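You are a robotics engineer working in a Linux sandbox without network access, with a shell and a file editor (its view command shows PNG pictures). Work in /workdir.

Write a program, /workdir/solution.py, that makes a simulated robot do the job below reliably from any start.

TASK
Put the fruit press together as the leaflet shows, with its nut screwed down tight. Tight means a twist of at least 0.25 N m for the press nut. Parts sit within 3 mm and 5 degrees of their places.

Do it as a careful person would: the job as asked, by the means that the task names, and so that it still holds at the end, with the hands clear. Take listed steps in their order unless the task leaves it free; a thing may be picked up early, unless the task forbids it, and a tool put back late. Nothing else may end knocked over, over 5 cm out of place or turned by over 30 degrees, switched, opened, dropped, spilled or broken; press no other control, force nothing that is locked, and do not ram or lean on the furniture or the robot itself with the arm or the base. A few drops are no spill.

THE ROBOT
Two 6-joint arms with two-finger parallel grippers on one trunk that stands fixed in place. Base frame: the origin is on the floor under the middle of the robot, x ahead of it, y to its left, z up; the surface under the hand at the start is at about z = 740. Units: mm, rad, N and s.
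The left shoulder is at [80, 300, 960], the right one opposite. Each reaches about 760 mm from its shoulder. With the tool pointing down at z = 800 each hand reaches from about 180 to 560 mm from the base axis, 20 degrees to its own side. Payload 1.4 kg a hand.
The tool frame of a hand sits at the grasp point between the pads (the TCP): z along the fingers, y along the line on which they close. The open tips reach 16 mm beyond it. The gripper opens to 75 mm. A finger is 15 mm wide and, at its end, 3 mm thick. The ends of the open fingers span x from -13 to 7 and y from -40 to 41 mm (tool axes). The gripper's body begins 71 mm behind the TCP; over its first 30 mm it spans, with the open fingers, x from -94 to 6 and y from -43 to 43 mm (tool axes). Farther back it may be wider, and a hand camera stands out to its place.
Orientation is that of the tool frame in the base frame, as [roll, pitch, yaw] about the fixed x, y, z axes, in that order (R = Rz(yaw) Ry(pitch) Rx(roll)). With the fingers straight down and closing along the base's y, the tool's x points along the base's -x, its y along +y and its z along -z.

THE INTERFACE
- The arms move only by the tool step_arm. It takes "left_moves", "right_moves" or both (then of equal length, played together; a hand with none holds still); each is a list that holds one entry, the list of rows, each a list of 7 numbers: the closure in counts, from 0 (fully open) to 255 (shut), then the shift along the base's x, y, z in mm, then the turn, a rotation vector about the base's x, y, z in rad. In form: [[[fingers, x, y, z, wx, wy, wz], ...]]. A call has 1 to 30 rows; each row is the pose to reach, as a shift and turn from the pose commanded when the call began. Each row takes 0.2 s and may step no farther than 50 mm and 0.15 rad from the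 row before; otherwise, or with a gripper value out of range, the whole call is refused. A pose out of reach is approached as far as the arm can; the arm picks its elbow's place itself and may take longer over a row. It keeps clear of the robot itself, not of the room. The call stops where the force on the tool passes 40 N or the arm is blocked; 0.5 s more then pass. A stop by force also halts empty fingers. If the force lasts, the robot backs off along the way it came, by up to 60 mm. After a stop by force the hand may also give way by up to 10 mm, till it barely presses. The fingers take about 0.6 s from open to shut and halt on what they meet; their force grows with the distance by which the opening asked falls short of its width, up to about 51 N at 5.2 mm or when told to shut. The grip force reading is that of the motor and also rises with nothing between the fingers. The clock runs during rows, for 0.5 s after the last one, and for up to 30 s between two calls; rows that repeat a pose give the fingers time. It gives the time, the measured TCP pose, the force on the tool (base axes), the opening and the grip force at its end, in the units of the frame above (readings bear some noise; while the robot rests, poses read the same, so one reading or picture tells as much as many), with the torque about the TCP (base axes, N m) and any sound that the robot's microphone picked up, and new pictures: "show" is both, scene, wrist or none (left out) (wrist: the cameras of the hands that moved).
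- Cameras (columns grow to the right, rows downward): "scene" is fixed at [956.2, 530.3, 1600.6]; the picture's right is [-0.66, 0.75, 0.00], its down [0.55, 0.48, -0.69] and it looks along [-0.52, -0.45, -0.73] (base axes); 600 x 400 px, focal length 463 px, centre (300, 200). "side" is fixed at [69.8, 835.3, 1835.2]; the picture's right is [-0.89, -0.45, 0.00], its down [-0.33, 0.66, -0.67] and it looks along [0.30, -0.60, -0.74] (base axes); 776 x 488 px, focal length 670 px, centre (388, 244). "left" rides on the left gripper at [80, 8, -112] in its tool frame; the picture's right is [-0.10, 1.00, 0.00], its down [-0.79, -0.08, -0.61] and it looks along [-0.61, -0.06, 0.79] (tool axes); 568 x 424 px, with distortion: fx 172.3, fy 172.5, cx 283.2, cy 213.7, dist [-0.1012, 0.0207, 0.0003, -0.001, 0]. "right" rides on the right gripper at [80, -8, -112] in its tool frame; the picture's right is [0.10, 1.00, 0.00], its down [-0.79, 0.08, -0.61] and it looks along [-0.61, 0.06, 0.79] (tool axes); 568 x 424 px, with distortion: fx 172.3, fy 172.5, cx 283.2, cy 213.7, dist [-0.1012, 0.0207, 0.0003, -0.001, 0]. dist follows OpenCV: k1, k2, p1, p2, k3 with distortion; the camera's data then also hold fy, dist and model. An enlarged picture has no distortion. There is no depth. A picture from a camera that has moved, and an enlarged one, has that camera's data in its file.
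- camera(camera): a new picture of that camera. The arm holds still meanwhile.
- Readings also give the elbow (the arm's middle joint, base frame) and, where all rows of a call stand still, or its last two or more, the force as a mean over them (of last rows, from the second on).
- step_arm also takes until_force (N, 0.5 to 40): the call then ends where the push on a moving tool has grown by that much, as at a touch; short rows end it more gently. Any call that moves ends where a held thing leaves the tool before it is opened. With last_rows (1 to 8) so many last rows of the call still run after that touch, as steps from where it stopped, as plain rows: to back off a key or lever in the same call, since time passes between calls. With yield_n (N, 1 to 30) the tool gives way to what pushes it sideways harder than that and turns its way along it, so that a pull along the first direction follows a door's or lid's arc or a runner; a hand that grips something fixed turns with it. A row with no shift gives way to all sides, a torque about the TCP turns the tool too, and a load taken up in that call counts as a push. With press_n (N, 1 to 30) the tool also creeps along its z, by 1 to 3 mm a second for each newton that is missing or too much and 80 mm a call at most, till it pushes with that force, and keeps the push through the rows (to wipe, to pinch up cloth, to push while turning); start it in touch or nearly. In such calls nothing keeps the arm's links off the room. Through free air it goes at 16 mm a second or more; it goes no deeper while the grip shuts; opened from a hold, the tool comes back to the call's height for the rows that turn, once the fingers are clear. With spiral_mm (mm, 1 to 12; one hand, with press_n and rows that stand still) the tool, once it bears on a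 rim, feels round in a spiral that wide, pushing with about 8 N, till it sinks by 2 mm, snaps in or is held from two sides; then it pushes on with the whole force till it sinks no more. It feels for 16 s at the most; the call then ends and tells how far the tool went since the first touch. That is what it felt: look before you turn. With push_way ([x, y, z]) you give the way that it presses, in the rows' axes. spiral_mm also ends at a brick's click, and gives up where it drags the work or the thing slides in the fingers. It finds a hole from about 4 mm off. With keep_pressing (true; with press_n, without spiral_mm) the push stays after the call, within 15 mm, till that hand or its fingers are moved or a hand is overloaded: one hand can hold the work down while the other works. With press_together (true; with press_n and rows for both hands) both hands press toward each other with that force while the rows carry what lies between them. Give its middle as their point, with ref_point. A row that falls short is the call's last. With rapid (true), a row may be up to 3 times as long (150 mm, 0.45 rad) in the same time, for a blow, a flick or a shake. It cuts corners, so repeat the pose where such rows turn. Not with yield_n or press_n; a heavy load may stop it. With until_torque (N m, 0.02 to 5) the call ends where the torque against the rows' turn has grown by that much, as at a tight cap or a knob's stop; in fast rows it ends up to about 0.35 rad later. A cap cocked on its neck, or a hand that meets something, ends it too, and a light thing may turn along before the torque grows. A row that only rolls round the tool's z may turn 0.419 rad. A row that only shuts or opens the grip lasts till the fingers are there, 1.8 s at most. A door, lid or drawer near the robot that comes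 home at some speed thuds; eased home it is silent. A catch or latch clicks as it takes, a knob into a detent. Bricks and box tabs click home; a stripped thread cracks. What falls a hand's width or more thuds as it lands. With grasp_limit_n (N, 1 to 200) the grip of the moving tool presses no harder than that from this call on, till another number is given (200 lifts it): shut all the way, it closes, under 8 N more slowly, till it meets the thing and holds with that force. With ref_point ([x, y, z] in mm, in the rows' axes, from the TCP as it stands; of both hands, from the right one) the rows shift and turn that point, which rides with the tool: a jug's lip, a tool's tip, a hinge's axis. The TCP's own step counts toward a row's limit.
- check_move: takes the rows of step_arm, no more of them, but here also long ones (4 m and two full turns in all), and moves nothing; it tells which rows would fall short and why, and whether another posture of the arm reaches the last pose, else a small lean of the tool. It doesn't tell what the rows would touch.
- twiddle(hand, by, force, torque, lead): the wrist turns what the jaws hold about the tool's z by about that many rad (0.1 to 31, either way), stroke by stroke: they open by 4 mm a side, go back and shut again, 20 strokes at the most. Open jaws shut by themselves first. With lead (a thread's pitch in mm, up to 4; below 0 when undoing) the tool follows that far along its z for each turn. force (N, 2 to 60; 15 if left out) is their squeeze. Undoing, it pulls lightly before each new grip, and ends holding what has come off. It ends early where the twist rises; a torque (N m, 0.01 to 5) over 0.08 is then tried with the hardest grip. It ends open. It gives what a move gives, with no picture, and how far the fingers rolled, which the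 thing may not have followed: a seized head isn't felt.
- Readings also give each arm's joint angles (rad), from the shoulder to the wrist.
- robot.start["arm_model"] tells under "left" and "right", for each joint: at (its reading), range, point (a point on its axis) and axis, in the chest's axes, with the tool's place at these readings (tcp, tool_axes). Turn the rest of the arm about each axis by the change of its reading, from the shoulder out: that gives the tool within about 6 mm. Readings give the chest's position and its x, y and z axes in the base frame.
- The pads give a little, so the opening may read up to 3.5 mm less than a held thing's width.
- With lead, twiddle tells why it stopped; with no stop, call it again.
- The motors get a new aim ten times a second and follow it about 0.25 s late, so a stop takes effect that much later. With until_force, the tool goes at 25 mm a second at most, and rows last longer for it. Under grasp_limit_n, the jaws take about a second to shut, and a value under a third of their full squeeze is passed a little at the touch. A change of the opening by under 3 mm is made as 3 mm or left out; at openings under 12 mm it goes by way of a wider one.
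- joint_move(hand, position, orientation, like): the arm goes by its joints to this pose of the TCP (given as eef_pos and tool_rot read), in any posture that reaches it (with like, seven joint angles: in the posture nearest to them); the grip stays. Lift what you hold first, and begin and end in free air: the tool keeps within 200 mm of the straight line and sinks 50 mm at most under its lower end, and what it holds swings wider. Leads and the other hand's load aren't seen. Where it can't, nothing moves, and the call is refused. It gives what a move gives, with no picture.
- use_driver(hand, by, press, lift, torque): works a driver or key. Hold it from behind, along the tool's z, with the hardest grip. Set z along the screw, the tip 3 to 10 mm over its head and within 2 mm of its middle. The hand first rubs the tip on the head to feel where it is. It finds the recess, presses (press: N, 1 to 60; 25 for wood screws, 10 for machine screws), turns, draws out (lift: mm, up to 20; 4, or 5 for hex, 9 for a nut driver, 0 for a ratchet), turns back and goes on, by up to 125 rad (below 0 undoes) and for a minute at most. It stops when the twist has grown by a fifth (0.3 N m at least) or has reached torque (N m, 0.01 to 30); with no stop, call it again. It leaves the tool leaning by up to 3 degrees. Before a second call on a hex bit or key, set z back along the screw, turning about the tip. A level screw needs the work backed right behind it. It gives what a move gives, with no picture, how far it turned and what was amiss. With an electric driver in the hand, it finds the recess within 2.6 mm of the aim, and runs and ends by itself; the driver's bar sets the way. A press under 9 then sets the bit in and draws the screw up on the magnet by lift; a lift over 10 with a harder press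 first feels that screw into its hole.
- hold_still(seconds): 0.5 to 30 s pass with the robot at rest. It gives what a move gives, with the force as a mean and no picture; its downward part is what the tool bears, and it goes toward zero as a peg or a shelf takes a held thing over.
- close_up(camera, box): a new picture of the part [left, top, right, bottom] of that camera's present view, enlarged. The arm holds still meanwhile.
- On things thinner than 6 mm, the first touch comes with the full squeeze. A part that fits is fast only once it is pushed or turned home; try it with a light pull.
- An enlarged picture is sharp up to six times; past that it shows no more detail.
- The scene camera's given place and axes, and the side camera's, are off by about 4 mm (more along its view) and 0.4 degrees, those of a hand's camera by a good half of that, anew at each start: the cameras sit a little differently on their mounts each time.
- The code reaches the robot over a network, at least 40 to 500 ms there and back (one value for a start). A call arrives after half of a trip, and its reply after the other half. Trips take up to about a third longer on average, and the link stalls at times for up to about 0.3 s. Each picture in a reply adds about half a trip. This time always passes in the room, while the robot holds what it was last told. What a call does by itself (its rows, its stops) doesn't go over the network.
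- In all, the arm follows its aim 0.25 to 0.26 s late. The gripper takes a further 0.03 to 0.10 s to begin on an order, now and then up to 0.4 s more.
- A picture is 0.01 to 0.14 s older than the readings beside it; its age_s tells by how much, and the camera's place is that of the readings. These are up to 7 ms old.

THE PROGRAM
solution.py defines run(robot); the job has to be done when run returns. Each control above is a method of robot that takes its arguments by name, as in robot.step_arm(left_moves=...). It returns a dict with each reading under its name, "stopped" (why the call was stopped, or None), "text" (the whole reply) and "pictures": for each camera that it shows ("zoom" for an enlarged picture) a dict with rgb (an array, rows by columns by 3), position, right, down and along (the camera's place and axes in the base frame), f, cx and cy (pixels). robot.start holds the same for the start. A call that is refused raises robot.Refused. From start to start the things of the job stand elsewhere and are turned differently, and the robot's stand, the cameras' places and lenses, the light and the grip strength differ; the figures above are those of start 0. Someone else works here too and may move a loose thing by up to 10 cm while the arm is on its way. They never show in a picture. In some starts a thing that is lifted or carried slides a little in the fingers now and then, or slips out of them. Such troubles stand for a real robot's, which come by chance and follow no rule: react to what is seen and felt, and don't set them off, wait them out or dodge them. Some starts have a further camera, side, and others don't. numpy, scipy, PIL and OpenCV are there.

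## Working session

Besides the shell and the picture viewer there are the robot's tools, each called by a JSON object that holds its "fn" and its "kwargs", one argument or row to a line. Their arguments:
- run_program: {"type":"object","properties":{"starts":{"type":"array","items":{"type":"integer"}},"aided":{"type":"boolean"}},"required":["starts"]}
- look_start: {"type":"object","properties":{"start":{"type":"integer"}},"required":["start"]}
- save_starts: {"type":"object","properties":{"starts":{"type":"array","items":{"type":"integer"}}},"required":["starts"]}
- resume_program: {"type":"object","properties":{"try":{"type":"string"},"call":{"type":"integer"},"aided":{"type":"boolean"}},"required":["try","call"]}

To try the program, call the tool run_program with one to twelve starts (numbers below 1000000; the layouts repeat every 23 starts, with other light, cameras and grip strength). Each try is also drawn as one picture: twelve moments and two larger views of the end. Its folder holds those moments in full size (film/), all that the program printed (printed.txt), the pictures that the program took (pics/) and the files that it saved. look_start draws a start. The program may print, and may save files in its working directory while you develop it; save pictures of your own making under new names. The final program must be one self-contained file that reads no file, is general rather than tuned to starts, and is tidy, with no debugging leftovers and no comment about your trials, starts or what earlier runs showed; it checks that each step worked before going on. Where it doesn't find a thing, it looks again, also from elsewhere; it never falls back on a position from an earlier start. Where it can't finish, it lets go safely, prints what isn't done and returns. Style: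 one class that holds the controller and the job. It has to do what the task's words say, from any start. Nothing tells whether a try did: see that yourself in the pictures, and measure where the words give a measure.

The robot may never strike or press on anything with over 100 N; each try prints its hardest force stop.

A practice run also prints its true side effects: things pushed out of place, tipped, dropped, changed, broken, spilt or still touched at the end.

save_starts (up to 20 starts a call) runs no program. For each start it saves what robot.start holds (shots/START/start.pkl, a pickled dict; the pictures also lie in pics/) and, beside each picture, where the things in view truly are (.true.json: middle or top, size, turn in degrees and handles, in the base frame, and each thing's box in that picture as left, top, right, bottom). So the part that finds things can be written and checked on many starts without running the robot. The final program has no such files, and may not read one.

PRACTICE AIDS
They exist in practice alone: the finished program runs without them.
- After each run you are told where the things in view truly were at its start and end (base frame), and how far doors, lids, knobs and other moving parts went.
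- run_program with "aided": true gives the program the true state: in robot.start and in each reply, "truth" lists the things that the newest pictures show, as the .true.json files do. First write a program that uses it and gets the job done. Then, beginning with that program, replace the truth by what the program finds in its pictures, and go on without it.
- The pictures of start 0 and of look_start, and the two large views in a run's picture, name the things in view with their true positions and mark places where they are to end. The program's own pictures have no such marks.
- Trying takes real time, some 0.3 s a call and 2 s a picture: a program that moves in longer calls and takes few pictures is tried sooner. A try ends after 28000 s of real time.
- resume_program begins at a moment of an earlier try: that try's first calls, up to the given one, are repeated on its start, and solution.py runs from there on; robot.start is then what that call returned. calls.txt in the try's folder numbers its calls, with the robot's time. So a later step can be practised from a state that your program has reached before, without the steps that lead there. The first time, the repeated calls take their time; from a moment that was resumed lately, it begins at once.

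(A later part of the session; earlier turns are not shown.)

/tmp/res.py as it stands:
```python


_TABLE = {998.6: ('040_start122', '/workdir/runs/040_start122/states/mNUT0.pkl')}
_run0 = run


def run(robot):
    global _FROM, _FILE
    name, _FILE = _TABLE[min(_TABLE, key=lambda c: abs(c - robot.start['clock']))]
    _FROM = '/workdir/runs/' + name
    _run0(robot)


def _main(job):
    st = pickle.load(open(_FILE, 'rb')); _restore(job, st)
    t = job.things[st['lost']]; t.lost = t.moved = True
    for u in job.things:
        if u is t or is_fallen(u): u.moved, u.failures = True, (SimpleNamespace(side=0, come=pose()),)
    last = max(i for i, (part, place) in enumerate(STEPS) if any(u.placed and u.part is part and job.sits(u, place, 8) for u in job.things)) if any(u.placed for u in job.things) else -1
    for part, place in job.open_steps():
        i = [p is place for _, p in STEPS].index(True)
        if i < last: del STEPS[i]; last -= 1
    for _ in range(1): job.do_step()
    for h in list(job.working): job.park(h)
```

```bash
cd /workdir && awk '/=== STEP 15/,0' runs/042_start156/log.txt | grep -E "TROUBLE|make_out|STEP|choose|-> \{|audit|shove|fit HOOP" | cut -c1-170 | sed -n '14,130p' | grep -v False; echo; grep -E "TROUBLE|make_out|choose \(h|-> \{h|fit HOOP|fit PLATE|audit" runs/042_start154/log.txt | cut -c1-190
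```

```text
 729.7  1158   audit
 788.5  1257    make_out stave (v109 v110 v111) True [483.5 -105.7 784.3 y52.7 t0.9] truth []
 877.9  1388    make_out stave (v122 v123 v124) True [525.5 14.7 787.7 y91.8 t1.0] truth []
 908.5  1434    make_out stave (v125 v126 v127 v128 v129) True [617.6 -60.7 745.3 y-16.4 t90.1] truth []
 963.6  1512    make_out stave (v135 v136 v137) True [483.7 4.5 788.2 y129.5 t1.4] truth []
 988.5  1537    make_out hoop (v138 v139 v140) True [522.6 -54.7 867.0 y-164.5 t0.0] truth [([519.0, -53.0, 877.0], -124.0, 0)]
 988.5  1537    fit HOOP (v138 v139 v140) sup 0.73 n 640 [-0.0 -0.1 0.2 | 0.2 -0.2 -0.0] [522.6 -54.8 867.1 y-164.5 t0.2] TRUE-EST [-3.56  1.8  -1.62] yaw -124.0 tilt 0
 988.5  1537  === STEP 12 after call 548
 988.5  1537   choose (stave[483.4 -105.5 784.3 y52.7 t0.9] stave[617.6 -60.7 745.3 y-16.4 t90.1] stave[483.6 4.5 788.2 y129.5 t1.4]) ([-39.5 54.4 45.0 y126.0 t0.0] [-39.
 988.5  1538    -> {stave right merit 2.93 w10/24 lean 30 pad [ 0.  6. 86.] [483.6 4.5 788.2 y-50.5 t1.4] -> [-39.5 54.4 45.0 y-54.0 t0.0]}
1003.9  1554    TROUBLE the fingers missed the stave
1006.5  1556   audit
1062.9  1641    make_out stave (v151 v152 v153) True [480.5 14.3 870.1 y-56.2 t171.1] truth []
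1062.9  1641   choose (stave[483.4 -105.5 784.3 y52.7 t0.9] stave[617.6 -60.7 745.3 y-16.4 t90.1] stave[480.5 14.3 870.1 y-56.2 t171.1]) ([-39.5 54.4 45.0 y126.0 t0.0] [-
1062.9  1643    -> {stave left merit 2.88 w33/47 lean 70 pad [-4.  0. 90.] [485.1 -0.4 771.3 y-56.2 t8.9] -> [-13.1 187.6 8.0 y-93.7 t0.4] RELAY}
1086.5  1664    TROUBLE the fingers missed the stave
1089.1  1667   audit
1126.0  1712    make_out stave (v159 v160 v161) True [524.4 16.4 786.2 y89.5 t2.4] truth []
1141.8  1734    make_out stave (v162 v163 v164) True [486.4 2.3 889.1 y126.0 t178.2] truth []
1141.8  1734   choose (stave[483.5 -105.5 784.3 y52.7 t0.9] stave[524.4 16.4 786.2 y89.5 t2.4] stave[617.7 -60.7 745.3 y-16.4 t90.1] stave[486.4 2.3 889.1 y126.0 t178.2])
1141.8  1736    shove stave[483.5 -105.5 784.3 y52.7 t0.9]
1141.8  1737    TROUBLE no hand could bring the stave to its place from where it was
1154.6  1745   audit
1181.0  1778    make_out stave (v168 v169 v170) True [483.4 -105.9 788.9 y52.8 t1.9] truth []
1181.0  1778  === STEP 12 after call 619
1181.0  1778   choose (stave[483.4 -105.9 788.9 y52.8 t1.9] stave[617.7 -60.7 745.3 y-16.4 t90.1] stave[486.4 2.3 889.1 y126.0 t178.2]) ([-39.5 54.4 45.0 y126.0 t0.0] [-3
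1181.0  1779    -> {stave right merit 2.73 w10/24 lean 35 pad [ 0. -3. 91.] [484.2 4.6 789.1 y126.0 t1.8] -> [-39.5 54.4 45.0 y126.0 t0.0]}
1202.4  1802    TROUBLE the fingers do not get around the stave
1205.0  1806   audit
1241.7  1856    make_out stave (v176 v177 v178 v179 v180) True [485.0 3.5 783.3 y126.7 t2.0] truth []
1241.7  1856  === STEP 13 after call 648
1241.7  1856   choose (stave[483.4 -105.9 788.9 y52.8 t1.9] stave[617.8 -60.6 745.3 y-16.4 t90.1]) ([-39.5 -54.4 45.0 y-126.0 t0.0] [-63.9 -20.8 45.0 y-162.0 t0.0])
1241.7  1858    shove stave[483.4 -105.9 788.9 y52.8 t1.9]
1241.7  1859    TROUBLE no hand could bring the stave to its place from where it was
1256.6  1868   audit
1283.4  1902    make_out stave (v184 v185 v186) True [483.7 -105.9 789.2 y-125.8 t1.5] truth []
1283.4  1902   choose (stave[483.7 -105.9 789.2 y-125.8 t1.5] stave[617.8 -60.6 745.3 y-16.4 t90.1]) ([-39.5 -54.4 45.0 y-126.0 t0.0] [-63.9 -20.8 45.0 y-162.0 t0.0])
1283.4  1903    shove stave[483.7 -105.9 789.2 y-125.8 t1.5]
1283.4  1904    TROUBLE no hand could bring the stave to its place from where it was
1294.9  1914   audit
1314.3  1944    make_out stave (v190 v191 v192) True [483.7 -105.9 789.4 y-125.8 t1.5] truth []
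1314.3  1944   choose (stave[483.7 -105.9 789.4 y-125.8 t1.5] stave[617.8 -60.6 745.3 y-16.4 t90.1]) ([-39.5 -54.4 45.0 y-126.0 t0.0] [-63.9 -20.8 45.0 y-162.0 t0.0])
1314.3  1946    shove stave[483.7 -105.9 789.4 y-125.8 t1.5]
1314.3  1947    TROUBLE no hand could bring the stave to its place from where it was
1326.0  1954   audit
1345.5  1981    make_out stave (v196 v197 v198) True [483.4 -106.6 790.0 y-125.1 t1.9] truth []
1404.4  2061    make_out stave (v204 v205 v206 v207 v208) True [524.4 15.9 788.3 y88.0 t4.8] truth []
1404.4  2062   choose (stave[483.4 -106.6 790.0 y-125.1 t1.9] stave[524.4 15.9 788.3 y88.0 t4.8] stave[617.8 -60.6 745.3 y-16.4 t90.1]) ([0.0 67.2 45.0 y90.0 t0.0] [-39.5
1404.4  2063    -> {stave left merit 2.97 w33/47 lean 70 pad [-4.  0. 90.] [524.4 15.9 788.3 y-92.0 t4.8] -> [-13.1 187.6 8.0 y-93.7 t0.4] RELAY}
1431.9  2089    TROUBLE the fingers do not get around the stave
1434.7  2092   audit
1478.2  2153    make_out stave (v214 v215 v216 v217 v218) True [523.9 16.0 786.8 y89.8 t3.7] truth []
1518.1  2206    make_out stave (v224 v225 v226) True [484.2 2.9 784.2 y127.3 t2.1] truth []
1518.1  2206   choose (stave[483.3 -106.7 790.0 y-125.1 t1.9] stave[523.9 16.0 786.8 y89.8 t3.7] stave[617.7 -60.7 745.3 y-16.4 t90.1] stave[484.2 2.9 784.2 y127.3 t2.1])
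1518.1  2207    -> {stave left merit 2.49 w33/47 lean 55 pad [-4.  0. 90.] [523.9 16.0 786.8 y-90.2 t3.7] -> [-13.1 187.6 8.0 y-93.7 t0.4] RELAY}
1539.3  2232    TROUBLE the fingers do not get around the stave
1541.9  2236   audit
1609.4  2332    make_out stave (v237 v238 v239 v240 v241) True [523.5 17.4 788.8 y-91.6 t3.9] truth []
1609.4  2332   choose (stave[483.3 -106.7 790.0 y-125.1 t1.9] stave[523.5 17.4 788.8 y-91.6 t3.9] stave[617.7 -60.7 745.3 y-16.4 t90.1] stave[484.3 2.8 784.2 y127.3 t2.1]
1609.4  2333    -> {stave left merit 2.89 w33/47 lean -40 pad [-7.  0. 90.] [523.5 17.4 788.8 y-91.6 t3.9] -> [-13.1 187.6 8.0 y-93.7 t0.4] RELAY}
1637.5  2362    TROUBLE the fingers missed the stave
1639.9  2364   audit
1674.4  2407    make_out stave (v247 v248 v249) True [524.4 16.6 785.7 y86.4 t0.3] truth []
1674.4  2407  === STEP 12 after call 805
1674.4  2407  === STEP 13 after call 805
1674.4  2407   choose (stave[483.3 -106.6 790.0 y-125.1 t1.9] stave[617.7 -60.6 745.3 y-16.4 t90.1]) ([-39.5 -54.4 45.0 y-126.0 t0.0] [-63.9 -20.8 45.0 y-162.0 t0.0])
1674.4  2408    shove stave[483.3 -106.6 790.0 y-125.1 t1.9]
1674.4  2409    TROUBLE no hand could bring the stave to its place from where it was
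1683.8  2415   audit
1709.0  2449    make_out stave (v253 v254 v255) True [483.7 -106.0 785.0 y-126.3 t0.1] truth []
1709.0  2449  === STEP 14 after call 818
1709.0  2449   choose (stave[617.6 -60.6 745.3 y-16.4 t90.1]) ([-63.9 -20.8 45.0 y-162.0 t0.0])
1709.0  2450    shove stave[617.6 -60.6 745.3 y-16.4 t90.1]
1709.0  2452    TROUBLE no hand could bring the stave to its place from where it was
1719.7  2459   audit
1740.2  2492    make_out stave (v259 v260 v261) True [460.3 -73.3 785.2 y-162.2 t0.8] truth []
1740.2  2492  === STEP 15 after call 830
1740.2  2492   choose (hoop[522.6 -54.6 867.0 y-164.5 t0.0]) ([0.0 0.0 126.0 y0.0 t0.0])
1740.2  2492    -> {hoop right merit 3.96 w14/28 lean 35 pad [70.  0. 21.] [522.6 -54.6 867.0 y-24.5 t0.0] -> [0.0 0.0 126.0 y-110.0 t0.0] NUDGE}
1749.8  2501    fit HOOP (v262 v263) sup 0.69 n 346 [0.9 0.8 -0.6 | 0.6 0.3 2.9] [523.5 -53.8 866.4 y-21.6 t0.7] TRUE-EST [-3.58  0.87 -0.9 ] yaw -130.0 tilt 0
1767.2  2527    fit HOOP (v264 v265) sup 0.48 n 426 [-1.2 0.2 0.8 | 0.1 0.4 -3.3] [522.8 -51.0 866.8 y-113.4 t0.4] TRUE-EST [-3.92  1.04 -1.31] yaw 144.0 tilt 0
1776.2  2543    make_out hoop (v266 v267 v268) True [522.9 -50.9 867.0 y62.0 t0.2] truth [([519.0, -50.0, 877.0], 144.0, 0)]
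1776.2  2543    fit HOOP (v266 v267 v268) sup 0.72 n 647 [-0.2 -0.1 0.1 | 0.2 0.0 0.0] [522.6 -51.1 867.1 y62.0 t0.3] TRUE-EST [-3.61  1.1  -1.65] yaw 144.0 tilt 0
1776.2  2543  === STEP 16 after call 851
1776.2  2543   choose (collar[402.1 46.5 740.0 y0.0 t0.0]) ([0.0 0.0 133.0 y0.0 t0.0])
1776.2  2543    -> {collar right merit 4.11 w36/50 lean 20 pad [ 0.  0. 18.] [402.1 46.5 740.0 y45.0 t0.0] -> [0.0 0.0 133.0 y120.0 t0.0]}
1803.5  2581  === STEP 17 after call 870
1803.5  2581   choose (nut[427.5 315.3 740.0 y111.3 t0.0]) ([0.0 0.0 160.4 y0.0 t0.0])
1803.5  2581    -> {nut left merit 3.90 w34/48 lean 40 pad [ 0.  0. 25.] [427.5 315.3 740.0 y-68.7 t0.0] -> [0.0 0.0 160.4 y-45.0 t0.0]}
1859.2  2660    make_out nut (v279 v280 v281) True [524.3 -51.1 900.9 y-44.8 t0.6] truth []
1859.2  2660    choose_crank nut[524.3 -51.1 900.9 y-44.8 t0.6]

 123.2   237   choose (half plate[360.5 -390.9 740.0 y10.8 t0.0] half plate[351.5 -112.3 740.0 y1.4 t0.0]) ([0.0 0.0 45.0 y0.0 t0.0] [0.0 0.0 45.0 y180.0 t0.0])
 123.2   238    -> {half plate right merit 2.87 w34/48 lean 60 pad [33. -8. 36.] [351.5 -112.3 740.0 y1.4 t0.0] -> [0.0 0.0 45.0 y-0.0 t0.0]}
 138.8   255    fit PLATE (v20) sup 0.65 n 157 [0.8 2.6 -3.5 | 0.5 0.4 -0.4] [352.2 -109.7 736.5 y1.0 t0.6] TRUE-EST [ 9.13 -1.63  3.66] yaw -89.0 tilt 0
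 155.0   285     fit PLATE (v21 v22) sup 0.63 n 239 [0.3 -1.5 -0.4 | -1.1 -0.2 0.3] [520.0 -49.9 820.5 y0.2 t1.3] TRUE-EST [10.13  0.57  0.05] yaw -89.0 tilt 1
 155.0   285     fit PLATE (v21 v22) sup 0.64 n 240 [0.2 -1.7 -0.5 | -1.3 -0.3 0.4] [519.9 -50.1 820.4 y0.3 t1.3] TRUE-EST [10.18  0.64  0.13] yaw -89.0 tilt 1
 155.0   286     fit PLATE (v21 v22) sup 0.64 n 240 [0.2 -1.7 -0.5 | -1.3 -0.3 0.4] [519.9 -50.1 820.4 y0.3 t1.3] TRUE-EST [10.19  0.66  0.15] yaw -89.0 tilt 1
 172.4   316    fit PLATE (v23 v24) sup 0.72 n 220 [0.7 0.2 -0.5 | 0.2 0.0 0.3] [510.7 -49.7 784.5 y0.2 t0.2] TRUE-EST [ 9.77 -0.32  0.47] yaw -89.0 tilt 0
 172.4   316   choose (half plate[360.3 -390.6 740.0 y10.8 t0.0]) ([0.0 0.0 45.0 y180.0 t0.0])
 172.4   316    -> {half plate right merit 2.88 w34/48 lean -30 pad [33.  8. 33.] [360.3 -390.6 740.0 y10.8 t0.0] -> [0.0 0.0 45.0 y180.0 t0.0]}
 180.0   326    fit PLATE (v25) sup 0.02 n 123 [-0.9 0.3 -0.0 | -0.0 -0.0 -0.2] [359.4 -390.3 740.0 y10.7 t0.0] TRUE-EST [ 45.65 -45.14   0.01] yaw -81.0 tilt 0
 180.0   326    TROUBLE the half plate is not where it was
 183.0   329   audit
 191.2   351    make_out half plate (v26 v27 v28) True [394.6 -436.8 740.4 y9.5 t0.7] truth [([550.0, -50.0, 806.0], -89.0, 0), ([434.0, -430.0, 761.0], -81.0, 0)]
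 191.2   351    fit PLATE (v26 v27 v28) sup 0.80 n 584 [0.0 -0.0 0.0 | -0.1 -0.1 -0.1] [394.7 -436.9 740.4 y9.4 t0.8] TRUE-EST [10.4   1.76 -0.57] yaw -81.0 tilt 0
 191.2   351   choose (half plate[394.6 -436.8 740.4 y9.5 t0.7]) ([0.0 0.0 45.0 y180.0 t0.0])
 191.2   351    -> {half plate right merit 2.80 w34/48 lean 60 pad [33.  8. 36.] [394.6 -436.8 740.4 y9.5 t0.7] -> [0.0 0.0 45.0 y180.0 t0.0]}
 205.8   367    fit PLATE (v29) sup 0.73 n 150 [-0.5 -0.7 -1.3 | -0.4 0.6 0.2] [394.2 -437.5 739.1 y9.7 t1.1] TRUE-EST [10.66  2.15  1.1 ] yaw -81.0 tilt 0
 222.2   398     fit PLATE (v30 v31) sup 0.67 n 251 [-0.1 -1.7 -0.3 | -1.0 0.2 -0.2] [497.8 -52.7 823.5 y179.7 t1.2] TRUE-EST [9.62 0.05 0.44] yaw 90.0 tilt 1
 222.2   398     fit PLATE (v30 v31) sup 0.67 n 249 [-0.2 -1.8 -0.3 | -1.1 0.3 -0.1] [497.8 -52.7 823.4 y179.7 t1.3] TRUE-EST [9.67 0.11 0.5 ] yaw 90.0 tilt 1
 222.2   399     fit PLATE (v30 v31) sup 0.67 n 249 [-0.2 -1.8 -0.4 | -1.1 0.3 -0.1] [497.8 -52.8 823.4 y179.7 t1.4] TRUE-EST [9.68 0.12 0.51] yaw 90.0 tilt 1
 235.8   424    fit PLATE (v32 v33) sup 0.77 n 216 [0.3 -0.0 -0.7 | 0.1 0.2 -0.1] [510.3 -49.8 784.3 y179.8 t0.2] TRUE-EST [10.07 -0.27  0.56] yaw 90.0 tilt 0
 634.2  1026   choose (hoop[702.4 285.2 740.0 y8.0 t0.0]) ([0.0 0.0 126.0 y0.0 t0.0])
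 634.2  1026    -> {hoop left merit 3.90 w14/28 lean 35 pad [70.  0. 21.] [702.4 285.2 740.0 y-142.0 t0.0] -> [0.0 0.0 126.0 y180.0 t0.0]}
 639.5  1031    fit HOOP (v94) sup 0.53 n 174 [-2.4 1.1 -1.3 | -0.8 1.3 -0.3] [700.0 286.4 738.7 y-142.2 t1.5] TRUE-EST [10.73 -2.54  0.84] yaw -65.0 tilt 0
 647.3  1038     TROUBLE the hoop slipped out of the fingers
 651.2  1040   audit
 688.5  1081    make_out hoop (v98 v99 v100) True [610.5 202.5 740.8 y6.3 t1.2] truth [([621.0, 201.0, 751.0], 118.0, 0)]
 688.5  1081    fit HOOP (v98 v99 v100) sup 0.81 n 456 [0.2 0.2 0.4 | -0.5 -0.3 0.0] [610.7 202.6 741.2 y6.3 t0.9] TRUE-EST [10.07 -1.71 -1.68] yaw 118.0 tilt 0
 688.5  1081   choose (hoop[610.5 202.5 740.8 y6.3 t1.2]) ([0.0 0.0 126.0 y0.0 t0.0])
 688.5  1081    -> {hoop left merit 3.87 w14/28 lean 30 pad [70.  0. 20.] [610.5 202.5 740.8 y66.3 t1.2] -> [0.0 0.0 126.0 y70.0 t0.0]}
 696.2  1086    fit HOOP (v101) sup 0.78 n 165 [0.2 -0.2 -0.4 | -0.2 -1.0 -0.0] [610.7 202.3 740.4 y66.3 t0.3] TRUE-EST [10.28 -1.32 -0.85] yaw 118.0 tilt 0
 706.6  1100     fit HOOP (v102 v103) sup 0.58 n 243 [-4.8 0.4 7.2 | -1.8 3.0 0.8] [505.7 -51.3 909.1 y71.1 t3.3] TRUE-EST [ 8.82 -0.09 -2.63] yaw 115.0 tilt 4
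 706.6  1100     fit HOOP (v102 v103) sup 0.58 n 243 [-4.9 0.5 7.3 | -1.7 3.1 1.6] [505.6 -51.2 909.3 y71.9 t3.3] TRUE-EST [ 8.89 -0.19 -2.75] yaw 115.0 tilt 4
 706.6  1101     fit HOOP (v102 v103) sup 0.58 n 243 [-4.9 0.6 7.3 | -1.7 3.1 1.8] [505.6 -51.2 909.3 y72.1 t3.2] TRUE-EST [ 8.9  -0.2  -2.78] yaw 115.0 tilt 4
 729.4  1130    fit HOOP (v104 v105) sup 0.65 n 358 [-1.3 -1.1 -0.4 | -0.9 0.2 -1.4] [509.0 -51.2 865.6 y68.6 t1.0] TRUE-EST [ 9.99  1.03 -0.08] yaw 114.0 tilt 0
```

```bash
cd /workdir && ls && wc -l src/* && cat dev/build.sh && cat dev/res.sh
```

```text
bench
dev
final_v1.py
pics
runs
shots
solution.py
src
src_ctx10
src_ctx11
src_ctx12
src_ctx6
src_ctx7
src_ctx8
src_ctx9
start0
   227 src/a_geo.py
   167 src/b_solid.py
   326 src/c_parts.py
   278 src/d_vision.py
   445 src/e_job.py
   631 src/f_job.py
  2074 total
#!/bin/bash
# build.sh [final | extra files...]
cd /workdir
if [ "$1" = final ]; then cat src/*.py > solution.py; else cat src/*.py dev/wrap.py "$@" > solution.py; fi
python -c "
import ast;ast.parse(open('solution.py').read())" && wc -l solution.py
#!/bin/bash
# res.sh RUN STEP LAST [extra]: build a solution that resumes RUN at STEP and goes on till LAST; prints the call to resume at
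cat > /tmp/res.py <<X


_FROM = '/workdir/runs/$1'


def _main(job):
    _restore(job, pickle.load(open('/workdir/runs/$1/states/' + '$2'.zfill(2) + '.pkl', 'rb')))
    while job.open_steps() and len(STEPS) - len(job.open_steps()) <= $3: job.do_step()
    if $3 == 18: [job.park(h) for h in list(job.working)]
    _after(job)


def _after(job): pass
X
/workdir/dev/build.sh /tmp/res.py $4
python -c "
import pickle;print('call',pickle.load(open('/workdir/runs/$1/states/'+'$2'.zfill(2)+'.pkl','rb'))['calls'])"
```

```bash
cd /workdir && cat src/f_job.py | sed -n 1,420p
```

```text
    def survey(self):
        """Finds the stands and all loose parts, on either side of the press."""
        area = self.work_area(7)
        local = apply(inv(self.base.pose), area)
        sides = [local[:, 1] >= 0, local[:, 1] < 0]
        for hand in list(self.working):
            self.park(hand)
        sights = [([self.look('scene', np.vstack([area[side], area[side] + 100 * UP]))], area[side]) for side in sides]
        wanted = [[loaded(*STANDS[0], 2), 2], [BLOCK, 2], [PLATE, 2], [loaded(*STANDS[1], 2), 1], [NUT, 1], [COLLAR, 1],
                  [HOOP, 1]]
        for zone, slant, swing in ((local[:, 0] < 90, 0.3, 0), (local[:, 0] > -50, 0.6, 0), (local[:, 0] < 0, 0.3, 0.6),
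                                   (local[:, 0] > -150, 0.5, -0.6)):
            for (views, places), side in zip(sights, sides):
                views.append(self.view_from_above(self.nearest_hand(places), area[side & zone], slant, swing))
            for views, _ in sights:
                views[0].camera = self.camera_pose('scene', self.errors)
            for entry in wanted:
                part, count = entry
                for T in self.find(part, sights, count) if count else ():
                    entry[1] -= 1
                    for piece, place in getattr(part, 'pieces', [(part, np.eye(4))]):
                        self.add(piece, T @ place)
            if not any(count for _, count in wanted):
                self.bench = np.vstack([apply(thing.pose, thing.part.skin) for thing in self.things])
                return
        raise RuntimeError('not to be found: ' + ', '.join(part.name for part, count in wanted if count))

    def make_out(self, thing, views, places, guesses):
        """Seeks a thing in the views: at the guesses, resting on the bench, or tumbled. Tells whether it is found."""
        part, others = self.with_contents(thing), self.shapes(thing, *self.contents(thing))
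        gauge = colour_gauge(views, others)

        def judged(T, spread, bonus=0.0):
            found = fit(views, part.shape, T, centred(spread, T[:3, :3] @ part.middle), others)
            score = found.support * found.count / (found.count + 10) + bonus
            score += 0.3 * gauge(apply(found.pose, part.core), part.core_looks)
            score -= 0.06 * sum(len(distinct(part, [found.pose, S], 2)) == 1 for S in thing.refuted)
            return score - 0.3 * (not may_rest(part, found.pose, others)), found.pose

        resting = [T for rest in part.rests for T in search(views, part, rest, places, 4)]
        options = [judged(T, doubt(2.5, 1.5, 0.015, 0.05), 0.04) for T in [*guesses, *resting]]
        options += [judged(T, doubt(7, 3, 0.1, 0.1)) for T in guesses]
        options += [judged(T, doubt(3, 3, 0.08, 0.08)) for T in search_tumbled(gauge, part, places, 8)]
        # The likeliest poses may be the true one tilted or turned over.
        for T in distinct(part, [T for _, T in sorted(options, key=by_score, reverse=True)], 2):
            overturned = T @ pose(part.middle, HALF_TURNS) @ pose(-part.middle)
            options += [judged(S, doubt(2, 2, 0.2, 0.2)) for S in distinct(part, overturned, 4)]
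        score, T = max(options, key=by_score)
        if score > SURE and may_rest(part, T, others):
            self.relocate(thing, T)
        return not thing.lost

    def hunt(self, thing, place):
        """Looks for a thing that isn't where it should be: from several sides, ever farther around, then all over."""
        area = self.work_area(5)
        distances = np.linalg.norm((area - apply(thing.pose, thing.part.middle))[:, :2], axis=1)
        sides = apply(inv(self.base.pose), area)[:, 1]
        for zone in (distances < distances.min() + 140, distances < distances.min() + 280, sides > 0, sides < 0):
            places, views = area[zone], []
            points = np.vstack([places, places + 140 * UP])
            for slant, swing in ((0.55, 0.8), (0.55, -0.8), (0.25, 0)):
                views.append(self.view_from_above(self.nearest_hand(places), points, slant, swing))
                if swing <= 0:
                    views.append(self.look('scene', points))
                    guesses = [thing.pose, self.base.pose @ place, *self.free_slots(thing)]
                    if self.make_out(thing, views, places, guesses):
                        return
        raise RuntimeError(f'the {thing.part.name} is lost')

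    def audit(self):
        """Looks over the blocks or staves that stand free in the press. One that has left its place is loose again."""
        placed = [thing for thing in self.things if thing.placed]
        part, points = STEPS[len(placed) - 1][0], apply(self.base.pose, drum(105, 0, SPINDLE_TOP).corners[0])
        if part is BLOCK or part is STAVE:
            views = [self.view_from_above(self.nearest_hand(points), points, 0.55, swing) for swing in (0.8, -0.8)]
            views.append(self.look('scene', points))
            for thing in [thing for thing in placed if thing.part is part]:
                others = self.shapes(thing)
                found = fit(views, part.shape, thing.pose, doubt(1.5, 1, 0.015, 0.02), others)
                colour = colour_gauge(views, others)(apply(found.pose, part.core), part.core_looks)
                if found.support + colour < 0.5 or np.linalg.norm(apart(part, found.pose, thing.pose)[:3]) > 4.5:
                    thing.placed, thing.lost = False, True

    # ---- planning

    def ease(self, hand, ways, opening, obstacles):
        """How easily a hand passes each of many ways (stops x ways x tool pose); 0 where it can't."""
        postures, rise, balls = self.posture_for(hand, ways), ways[0, :, 2], gripper_balls(opening)
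        spare = self.room(hand, postures).min(0)
        downward = (np.abs(rise[:, 1]) < (0.75 if opening else 1)) & (rise[:, 2] < -0.1)
        clear = np.where((spare > 0.03) & downward, 5.0, -1.0)
        for q, way in zip(postures, ways):
            fine = clear > -0.5
            gap = clearance(*arm_balls(hand, q[fine], way[fine], balls), obstacles, 5, 4)
            clear[fine] = np.minimum(clear[fine], gap)
        return (1.5 + np.minimum(spare / 0.2, 1) + 0.3 * clear) * (clear > -0.5)

    def rate(self, part, poses, tools, openings, stops, obstacles, wanted):
        """For each hand and wanted grip on a part: its merit (0 where it won't do) in the best of the poses, and that
        pose. stops() gives the poses that the tool has to pass on its way to where it grips."""
        merit, wanted = np.zeros((len(poses), 2, len(tools))), np.broadcast_to(wanted, (2, len(tools)))
        for side, hand in enumerate(SIDE):
            for opening in np.unique(openings[wanted[side]]):
                where, grip = np.nonzero(np.tile(wanted[side] & (openings == opening), (len(poses), 1)))
                ease = self.ease(hand, np.array(stops(poses[where] @ tools[grip], grip)), opening, obstacles)
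                merit[where, side, grip] = np.maximum(ease - part.grips.costs[grip] / 2, 0.1) * (ease > 0)
        return SimpleNamespace(merit=merit.max(0), poses=poses[merit.argmax(0)])

    def ways_to_take(self, thing, T, wanted=True, giver=()):
        """Rates the grips by which to take a thing from a pose. giver: the arm that holds it out, as obstacles."""
        grips, obstacles = thing.part.grips, self.obstacles(thing) + list(giver)
        if thing.failures and self.in_press(thing) and T is thing.pose:
            obstacles[0] = BASE.shape, self.base.pose

        def stops(tools, grip):
            return [over(tools, height, grips.axial[grip] | bool(giver)) for height in (0, 20, HOVER)]

        return self.rate(thing.part, T @ thing.part.likes, grips.comes, grips.spans, stops, obstacles, wanted)

    def ways_to_leave(self, thing, poses, shifts, wanted=True):
        """Rates the grips by which to leave a thing in any of the poses. shifts: the stops on its way there."""
        part = thing.part
        ways = self.rate(part, np.vstack([T @ turned(part.fits) for T in poses]), part.grips.holds,
                         np.minimum(part.grips.widths + GAP_TO_LEAVE, 75),
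                         lambda tools, _: [tools, *shifted(tools, shifts[:, None])], self.obstacles(thing), wanted)
        ways.shifts = shifts
        return ways

    def ways_to_place(self, thing, place):
        T = self.base.pose @ place
        return self.ways_to_leave(thing, [T], thing.part.approach @ T[:3, :3].T)

    def best_plan(self, thing, takes, leaves):
        """The best hand and grip that serve both to take a thing and to leave it. Grips that have failed count less."""
        grips = thing.part.grips
        merits = np.sqrt(takes.merit * leaves.merit) * [[1.03 if hand in self.working else 1] for hand in SIDE]
        for failed in thing.failures:
            merits[failed.side, grips.comes[:, :3, 2] @ failed.come[:3, 2] > 0.97] *= 0.85
        side, grip = np.unravel_index(merits.argmax(), merits.shape)
        return SimpleNamespace(thing=thing, side=side, hand=list(SIDE)[side], grip=grip, merit=merits.max(),
                               come=grips.comes[grip], start=takes.poses[side, grip], shifts=leaves.shifts,
                               end=inv(self.base.pose) @ leaves.poses[side, grip],
                               final=False, nudge=False, onward=None)

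    def free_slots(self, thing):
        return [T for _, T, inside in self.slots(thing.part) if inside in (None, thing)]

    def inland(self, points):
        """How far points lie within the area in which the things stood at the start, which is safe from the edges."""
        outline = cv2.convexHull(self.bench[:, :2].astype(np.float32))
        return np.array([cv2.pointPolygonTest(outline, tuple(point[:2]), True) for point in points])

    def bench_places(self, centre):
        places = level(centre[:2] + np.mgrid[-315:316:35, -315:316:35].reshape(2, -1).T, BENCH_Z)
        return places[self.inland(places) > 25]

    def free_spots(self, thing, rests, most):
        """Poses in which a thing may rest on the bench for a while, in a mixed order that favours the near ones."""
        part, here = thing.part, apply(thing.pose, thing.part.middle)
        yaws = np.arange(0, 2 * np.pi / part.turns, np.pi / 6)
        poses = np.reshape([standing(*p, yaw) @ rest for p, yaw, rest in product(self.bench_places(here), yaws, rests)],
                           (-1, 4, 4))
        poses = poses[leeway(part, poses, self.obstacles(thing)) > 12]
        order = np.linalg.norm(poses[:, :2, 3] - here[:2], axis=1) * self.chance.uniform(0.2, 1, len(poses))
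        return list(poses[np.argsort(order)[:most]])

    def relay_spots(self, thing):
        """Where a thing may wait for the next grip: poses in the stands and on the bench, each with its approach."""
        part, slots = thing.part, self.free_slots(thing)
        rests = part.rests[1 if slots else 0:None if is_fallen(thing) else 1]
        return [(T, part.approach) for T in slots] + [(T, SET_DOWN) for T in self.free_spots(thing, rests, 300)]

    def air_spots(self, thing):
        """Poses in any attitude over the bench, off the press, where a thing may pass from hand to hand."""
        places = self.bench_places(np.array([400.0, 0.0]))
        places = places[np.linalg.norm(places - self.base.pose[:3, 3], axis=1) > 150]
        places = places[np.argsort(np.hypot(places[:, 0], 1.5 * places[:, 1]))[:20]] + 170 * UP
        R = Rotation.random(400, random_state=self.chance).as_matrix()
        return [(T, HAND_OVER) for T in pose(self.chance.choice(places, len(R)) - R @ thing.part.middle, R)]

    def relay(self, direct, takes, leaves, spots):
        """A plan that brings a thing to a spot where a hand can take it on from, if that beats the direct plan."""
        thing, grips = direct.thing, direct.thing.part.grips
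        best, merit = direct, 1.15 * direct.merit
        utmost = 2 * np.sqrt(min(takes.merit.max(), leaves.merit.max()))
        for count, (T, shifts) in enumerate(spots):
            if merit >= min(GOOD + 0.8 - count / 60, 0.88 * utmost) and (merit > 0 or utmost == 0):
                break
            first = self.best_plan(thing, takes, self.ways_to_leave(thing, [T], shifts, takes.merit > 0))
            if first.merit > merit:
                T, wanted, giver = self.base.pose @ first.end, leaves.merit > 0, ()
                if shifts is HAND_OVER:
                    tool, opening = T @ grips.holds[first.grip], grips.widths[first.grip] + 4
                    giver = arm_obstacles(first.hand, self.posture_for(first.hand, tool), tool, opening)
                    wanted[first.side] = wanted[:, (grips.comes != grips.holds).any((1, 2))] = False
                onward = self.best_plan(thing, self.ways_to_take(thing, T, wanted, giver), leaves)
                wrists = [SIDE[hand] * apply(grip, -TCP_FROM_WRIST)[1] for hand, grip in (
                    (first.hand, T @ grips.holds[first.grip]), (onward.hand, onward.start @ onward.come))]
                if onward.merit > merit and (not giver or sum(wrists) > 120):
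                    best, merit = first, min(first.merit, onward.merit)
                    best.merit, best.onward = merit, onward if giver else None
        return best

    def plan_for(self, thing, takes, place):
        """The next move that brings a thing to a place, or nearer to that; its merit is 0 if there is none."""
        leaves = self.ways_to_place(thing, place)
        plan = self.best_plan(thing, takes, leaves)
        plan.final = True
        plan.nudge = thing.part.slides and self.sits(thing, place, 8)
        if plan.merit < GOOD and not plan.nudge:
            plan = self.relay(plan, takes, leaves, self.relay_spots(thing))
        if plan.merit < GOOD and is_fallen(thing):
            plan = self.relay(plan, takes, leaves, self.air_spots(thing))
            if plan.onward:
                plan.onward.final = True
        if plan.merit == 0 and is_fallen(thing):
            slots = self.free_slots(thing)
            upright = slots or self.free_spots(thing, thing.part.rests[:1], 12) or [thing.pose]
            leaves = self.ways_to_leave(thing, upright, thing.part.approach if slots else SET_DOWN)
            plan = self.best_plan(thing, takes, leaves)
            for spots in (self.air_spots, self.relay_spots):
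                if plan.merit == 0:
                    plan = self.relay(plan, takes, leaves, spots(thing))
        return plan

    def choose(self, loose, places):
        """A plan to bring one of the loose things to the first of the places, such that the other places find things
        too. A thing that has given trouble goes first."""
        takes = [self.ways_to_take(thing, thing.pose) for thing in loose]
        leaves = [self.ways_to_place(loose[0], place) for place in places]
        merits = np.array([[self.best_plan(*pair, leave).merit for pair in zip(loose, takes)] for leave in leaves])
        merits[0] = 2 * merits[0] + [20 * bool(thing.failures) for thing in loose]
        merits[0, linear_sum_assignment(merits, maximize=True)[1][0]] = np.inf
        for index in np.argsort(-merits[0])[:3]:
            plan = self.plan_for(loose[index], takes[index], places[0])
            if plan.merit > 0:
                return plan
        stuck = loose[merits[0].argmax()]
        if stuck.failures:
            self.shove(stuck)
        stuck.lost = True
        raise RuntimeError(f'no hand could bring the {stuck.part.name} to its place from where it was')

    def shoves(self, thing):
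        """Ways to push a thing over the bench with shut fingers. The more grips it then offers, and the nearer it
        lies, the greater their merit."""
        part, obstacles = thing.part, self.obstacles(thing)
        yaws, leans, rolls = np.mgrid[-0.6:0.7:0.6, 0:1.3:0.15, -1.4:1.5:0.7].reshape(3, -1)
        for (tip, way, poses), hand in product(strokes(part, thing.pose), SIDE):
            middles = (poses @ pose(part.middle))[:, :3, 3]
            clear, inland = leeway(part, poses, obstacles), self.inland(middles)
            free = (np.minimum.accumulate(clear) > min(clear[0] - 2, 4)) & (clear > 4)
            free &= inland > min(inland[0] - 15, 20)
            R = tool_turn(bearing_of(hand, tip) + yaws, leans) @ about(2, rolls)
            starts = pose(tip - R @ TIP + np.outer(np.abs(R[:, 2]) @ [7, 3.3, 1.3], UP), R)
            coming = self.ease(hand, np.array([starts, shifted(starts, HOVER * UP)]), 0, self.obstacles())
            for k in range(3, len(poses), 2):
                shifts = np.outer(np.linspace(0, RUN_UP + 10 * k, 4)[1:], way)
                if free[k] and coming.any():
                    ease = np.minimum(coming, self.ease(hand, shifted(starts, shifts[:, None]), 0, obstacles))
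                    if ease.any():
                        merit = (np.log1p(self.ways_to_take(thing, poses[k]).merit.sum()) + 0.5 * ease.max()
                                 - np.linalg.norm(middles[k] - SHOULDER[hand]) / 100 + self.chance.uniform(0, 0.5))
                        yield SimpleNamespace(merit=merit, hand=hand, start=starts[ease.argmax()], shift=shifts[-1],
                                              end=poses[k])

    # ---- handling

    def locate(self, hand, thing):
        """Measures where a thing is, from over it. A stand that holds it is easier to make out, and comes first."""
        skin, spread = apply(thing.pose, thing.part.skin), doubt(4, 1.5, 0.03 if thing.failures else 0.01, 0.06)
        if self.arms[OTHER[hand]].held:
            spread = doubt(4, 4, 0.05, 0.05)
        if self.in_press(thing):
            views, spread = self.look_at_press(hand, skin), doubt(2, 2, 0.03, 0.04)
        else:
            views = [self.look(hand, np.vstack([skin + shift for shift in 14 * np.vstack([np.eye(3), -np.eye(3)])]))]
        needed = FOUND
        for stand in [stand for stand, _, inside in self.slots(thing.part) if inside is thing]:
            found = fit(views, self.with_contents(stand).shape, stand.pose, doubt(4, 1.5, 0.005, 0.03),
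                        self.shapes(stand, *self.contents(stand)))
            if found.support < 0.85 * FOUND:
                stand.lost = True
                raise RuntimeError(f'the {stand.part.name} is not where it was')
            self.relocate(stand, found.pose)
            spread, needed = (doubt(1.5, 0.3, 0.015, 0.03), 0.25) if thing.moved else (doubt(0.3, 0.3, 0.004, 0.01), 0)
        found = fit(views, thing.part.shape, thing.pose, spread, self.shapes(thing))
        if thing.failures and needed == FOUND and found.support < SURE:
            spread = centred(doubt(4, 2, 0.12, 0.12), thing.pose[:3, :3] @ thing.part.middle)
            tilted = fit(views, thing.part.shape, thing.pose, spread, self.shapes(thing))
            found = tilted if tilted.support > found.support + 0.1 else found
        if found.support < needed and found.count > 15:
            thing.lost, thing.refuted = True, (*thing.refuted, thing.pose)
            raise RuntimeError(f'the {thing.part.name} is not where it was')
        thing.pose = found.pose

    def take(self, plan):
        """Grips a thing. Takes it over if the other hand holds it out; else lifts it, unless it is to be nudged."""
        hand, thing, arm, grips = plan.hand, plan.thing, self.arms[plan.hand], plan.thing.part.grips
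        shallow, offered = pose((thing.part.drop + 1.5) * plan.nudge * UP), self.arms[OTHER[hand]].held is thing
        thing.pose, arm.axial = likeness(thing.part, thing.pose, plan.start), grips.axial[plan.grip] or offered
        self.set_fingers(hand, grips.spans[plan.grip])
        self.travel(hand, over(thing.pose @ plan.come, HOVER, arm.axial))
        self.locate(hand, thing)
        T = thing.pose @ shallow @ plan.come
        self.servo(hand, over(T, HOVER - 8, arm.axial), PAD, 3)
        self.glide(hand, over(T, 3, arm.axial))
        thing.lost = thing.moved = True
        if not self.servo(hand, T, PAD, 1.5):
            raise RuntimeError(f'the fingers do not get around the {thing.part.name}')
        if apply(T, FINGERTIP)[:, 2].min() < BENCH_Z + 4 and thing.part is STRAINER:
            self.glide(hand, shifted(T, -4 * UP), free=False)
        self.move_fingers(hand, 0)
        width = grips.widths[plan.grip]
        if not max(width - 4.5, 1) < arm.opening < width + 3:
            raise RuntimeError(f'the fingers missed the {thing.part.name}')
        # Closing centres the part and squares it to the pads; the rest of the tool's miss stays in the hold.
        miss = offset(inv(T @ pose(PAD)) @ self.tool(hand) @ pose(PAD), np.eye(4)) * [1, 0, 1, 0, 1, 0]
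        arm.hold = pose(PAD) @ inv(twist(np.eye(4), miss)) @ inv(shallow @ grips.holds[plan.grip] @ pose(PAD))
        arm.held, arm.first_hold, arm.width, arm.plan, thing.lost = thing, arm.hold, arm.opening, plan, False
        if offered:
            self.leave(OTHER[hand], axial=True)
            self.park(OTHER[hand])
        elif not plan.nudge:
            skins = apply(thing.pose, thing.part.skin) + np.arange(2, LIFT + 1, 2)[:, None, None] * UP
            headroom = clearance(skins, np.zeros(skins.shape[1]), [(BASE.solid, self.base.pose)])
            tight = headroom < np.minimum(headroom[0] - 1, 1.9)
            rise = max(2 * tight.argmax() - 3, 4) if tight.any() and not self.in_press(thing) else LIFT
            self.glide(hand, over(self.tool(hand), rise, arm.axial), 8)
        arm.axial = False

    def shove(self, thing):
        """Pushes a thing that no hand can grip to a better spot, if there is a way to."""
        shove = max(self.shoves(thing), key=lambda shove: shove.merit, default=None)
        if shove:
            hand, planned = shove.hand, apply(thing.pose, thing.part.middle)
            self.set_fingers(hand, 0)
            self.travel(hand, shifted(shove.start, HOVER * UP))
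            self.locate(hand, thing)
            T = shifted(shove.start, apply(thing.pose, thing.part.middle) - planned)
            thing.pose, thing.lost = shove.end, True
            self.servo(hand, shifted(T, 4 * UP), TIP, 2)
            self.glide(hand, T, free=False)
            self.glide(hand, shifted(T, shove.shift), 6, free=False)
            self.glide(hand, shifted(self.tool(hand), HOVER * UP - 12 * unit(shove.shift)), free=False)

    def examine_hold(self, hand, wary):
        """Measures how the held thing lies in the fingers. If wary, it believes only a slide that is plain to see."""
        arm, thing = self.arms[hand], self.arms[hand].held
        points = apply(thing.pose, thing.part.skin)
        views = self.look_at_press(hand, points) if self.in_press(thing) else [self.look(hand, points)]
        T, lever = self.tool(hand), np.eye(6)
        lever[:3, 3:] = np.cross(arm.first_hold[:3, 3] - PAD, np.eye(3))
        arm.hold, best = arm.first_hold, FOUND
        for slide, swing in (thing.part.give, (3.5, 0.07), (8, 0.2)):
            spread = np.kron(np.eye(2), T[:3, :3]) @ lever * [slide, 0.5, slide, 0.008, swing, 0.015]
            found = fit(views, thing.part.shape, T @ arm.first_hold, spread @ spread.T, self.shapes(thing))
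            if found.support > best:
                arm.hold = inv(T) @ found.pose
            best = max(best, found.support + (0.1 if wary else 0.02), SURE * wary)
        self.move_held(hand)

    def jiggle(self, hand, T, radius, force):
        """Presses down and feels round in a spiral, out to that radius and back."""
        turns = np.arange(0, 3 + radius / 2, 1 / 7)[1:]
        radii = radius * np.minimum(turns / (turns[-1] - 0.5), 2 * (turns[-1] - turns))
        circle = about(2, 2 * np.pi * turns)[..., 0] * radii[:, None]
        self.follow(hand, self.posture_for(hand, shifted(T, circle)), push=-force * UP, free=False)

    def lower(self, hand, target, height):
        """Lowers the held thing from that height into its guides. Tells whether it went home."""
        arm, searches = self.arms[hand], [(3, 3), (6.5, 3), (4, 7)]
        T = target @ inv(arm.hold)

        def miss():
            return (arm.held.pose - target)[:3, 3]

        home = max(0.25 * height, 3)
        for stage in [height - 11, -3] if height > 15 else [-3]:
            self.glide(hand, shifted(T, stage * UP), 5, free=False)
            while miss()[2] > max(stage + 3, home) and searches:
                self.jiggle(hand, shifted(T, (miss()[2] - 2) * UP), *searches.pop(0))
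        return miss()[2] < home + 1 and np.hypot(*miss()[:2]) < 9

    def leave(self, hand, axial=False):
        """Eases the arm, opens the fingers and draws them up clear of the thing, or back along their length."""
        arm = self.arms[hand]
        self.follow(hand, [self.posture(hand)], free=False)
        depth = apply(arm.held.pose, arm.held.part.skin)[:, 2].max() - apply(self.tool(hand), FINGERTIP)[:, 2].min()
        arm.held, arm.axial = None, axial
        self.move_fingers(hand, max(arm.opening + GAP_TO_LEAVE + 2, 13))
        self.glide(hand, over(self.tool(hand), HOVER if axial else max(LIFT, 1.25 * depth), axial))
        arm.axial = False

    def put(self, plan):
        """Brings the held thing to the plan's end and leaves it there."""
        hand, arm, thing = plan.hand, self.arms[plan.hand], plan.thing
        drop = thing.part.drop * (plan.final and not plan.nudge)

        def end(shift):
            return shifted(self.base.pose @ plan.end, shift)

        def servo(shift, tolerance):
            self.servo(hand, end(shift) @ inv(arm.hold), arm.hold[:3, 3], tolerance)

        if not plan.nudge:
            self.travel(hand, end(plan.shifts[0]) @ inv(arm.hold))
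            for wary in (True, False, True):
                self.examine_hold(hand, wary)
                servo(plan.shifts[-1] + 4 * UP, 2.5)
                servo(plan.shifts[-1], 1.0)
                if plan.shifts is SET_DOWN:
                    self.glide(hand, end(-4 * UP) @ inv(arm.hold), 5, free=False)
                    break
                if self.lower(hand, end(drop * UP), plan.shifts[-1][2] - drop):
                    break
                self.glide(hand, end(plan.shifts[-1] + 8 * UP) @ inv(arm.hold), free=False)
            else:
                raise RuntimeError(f'the {thing.part.name} does not go into its place')
        if plan.final and thing.part.slides:
```

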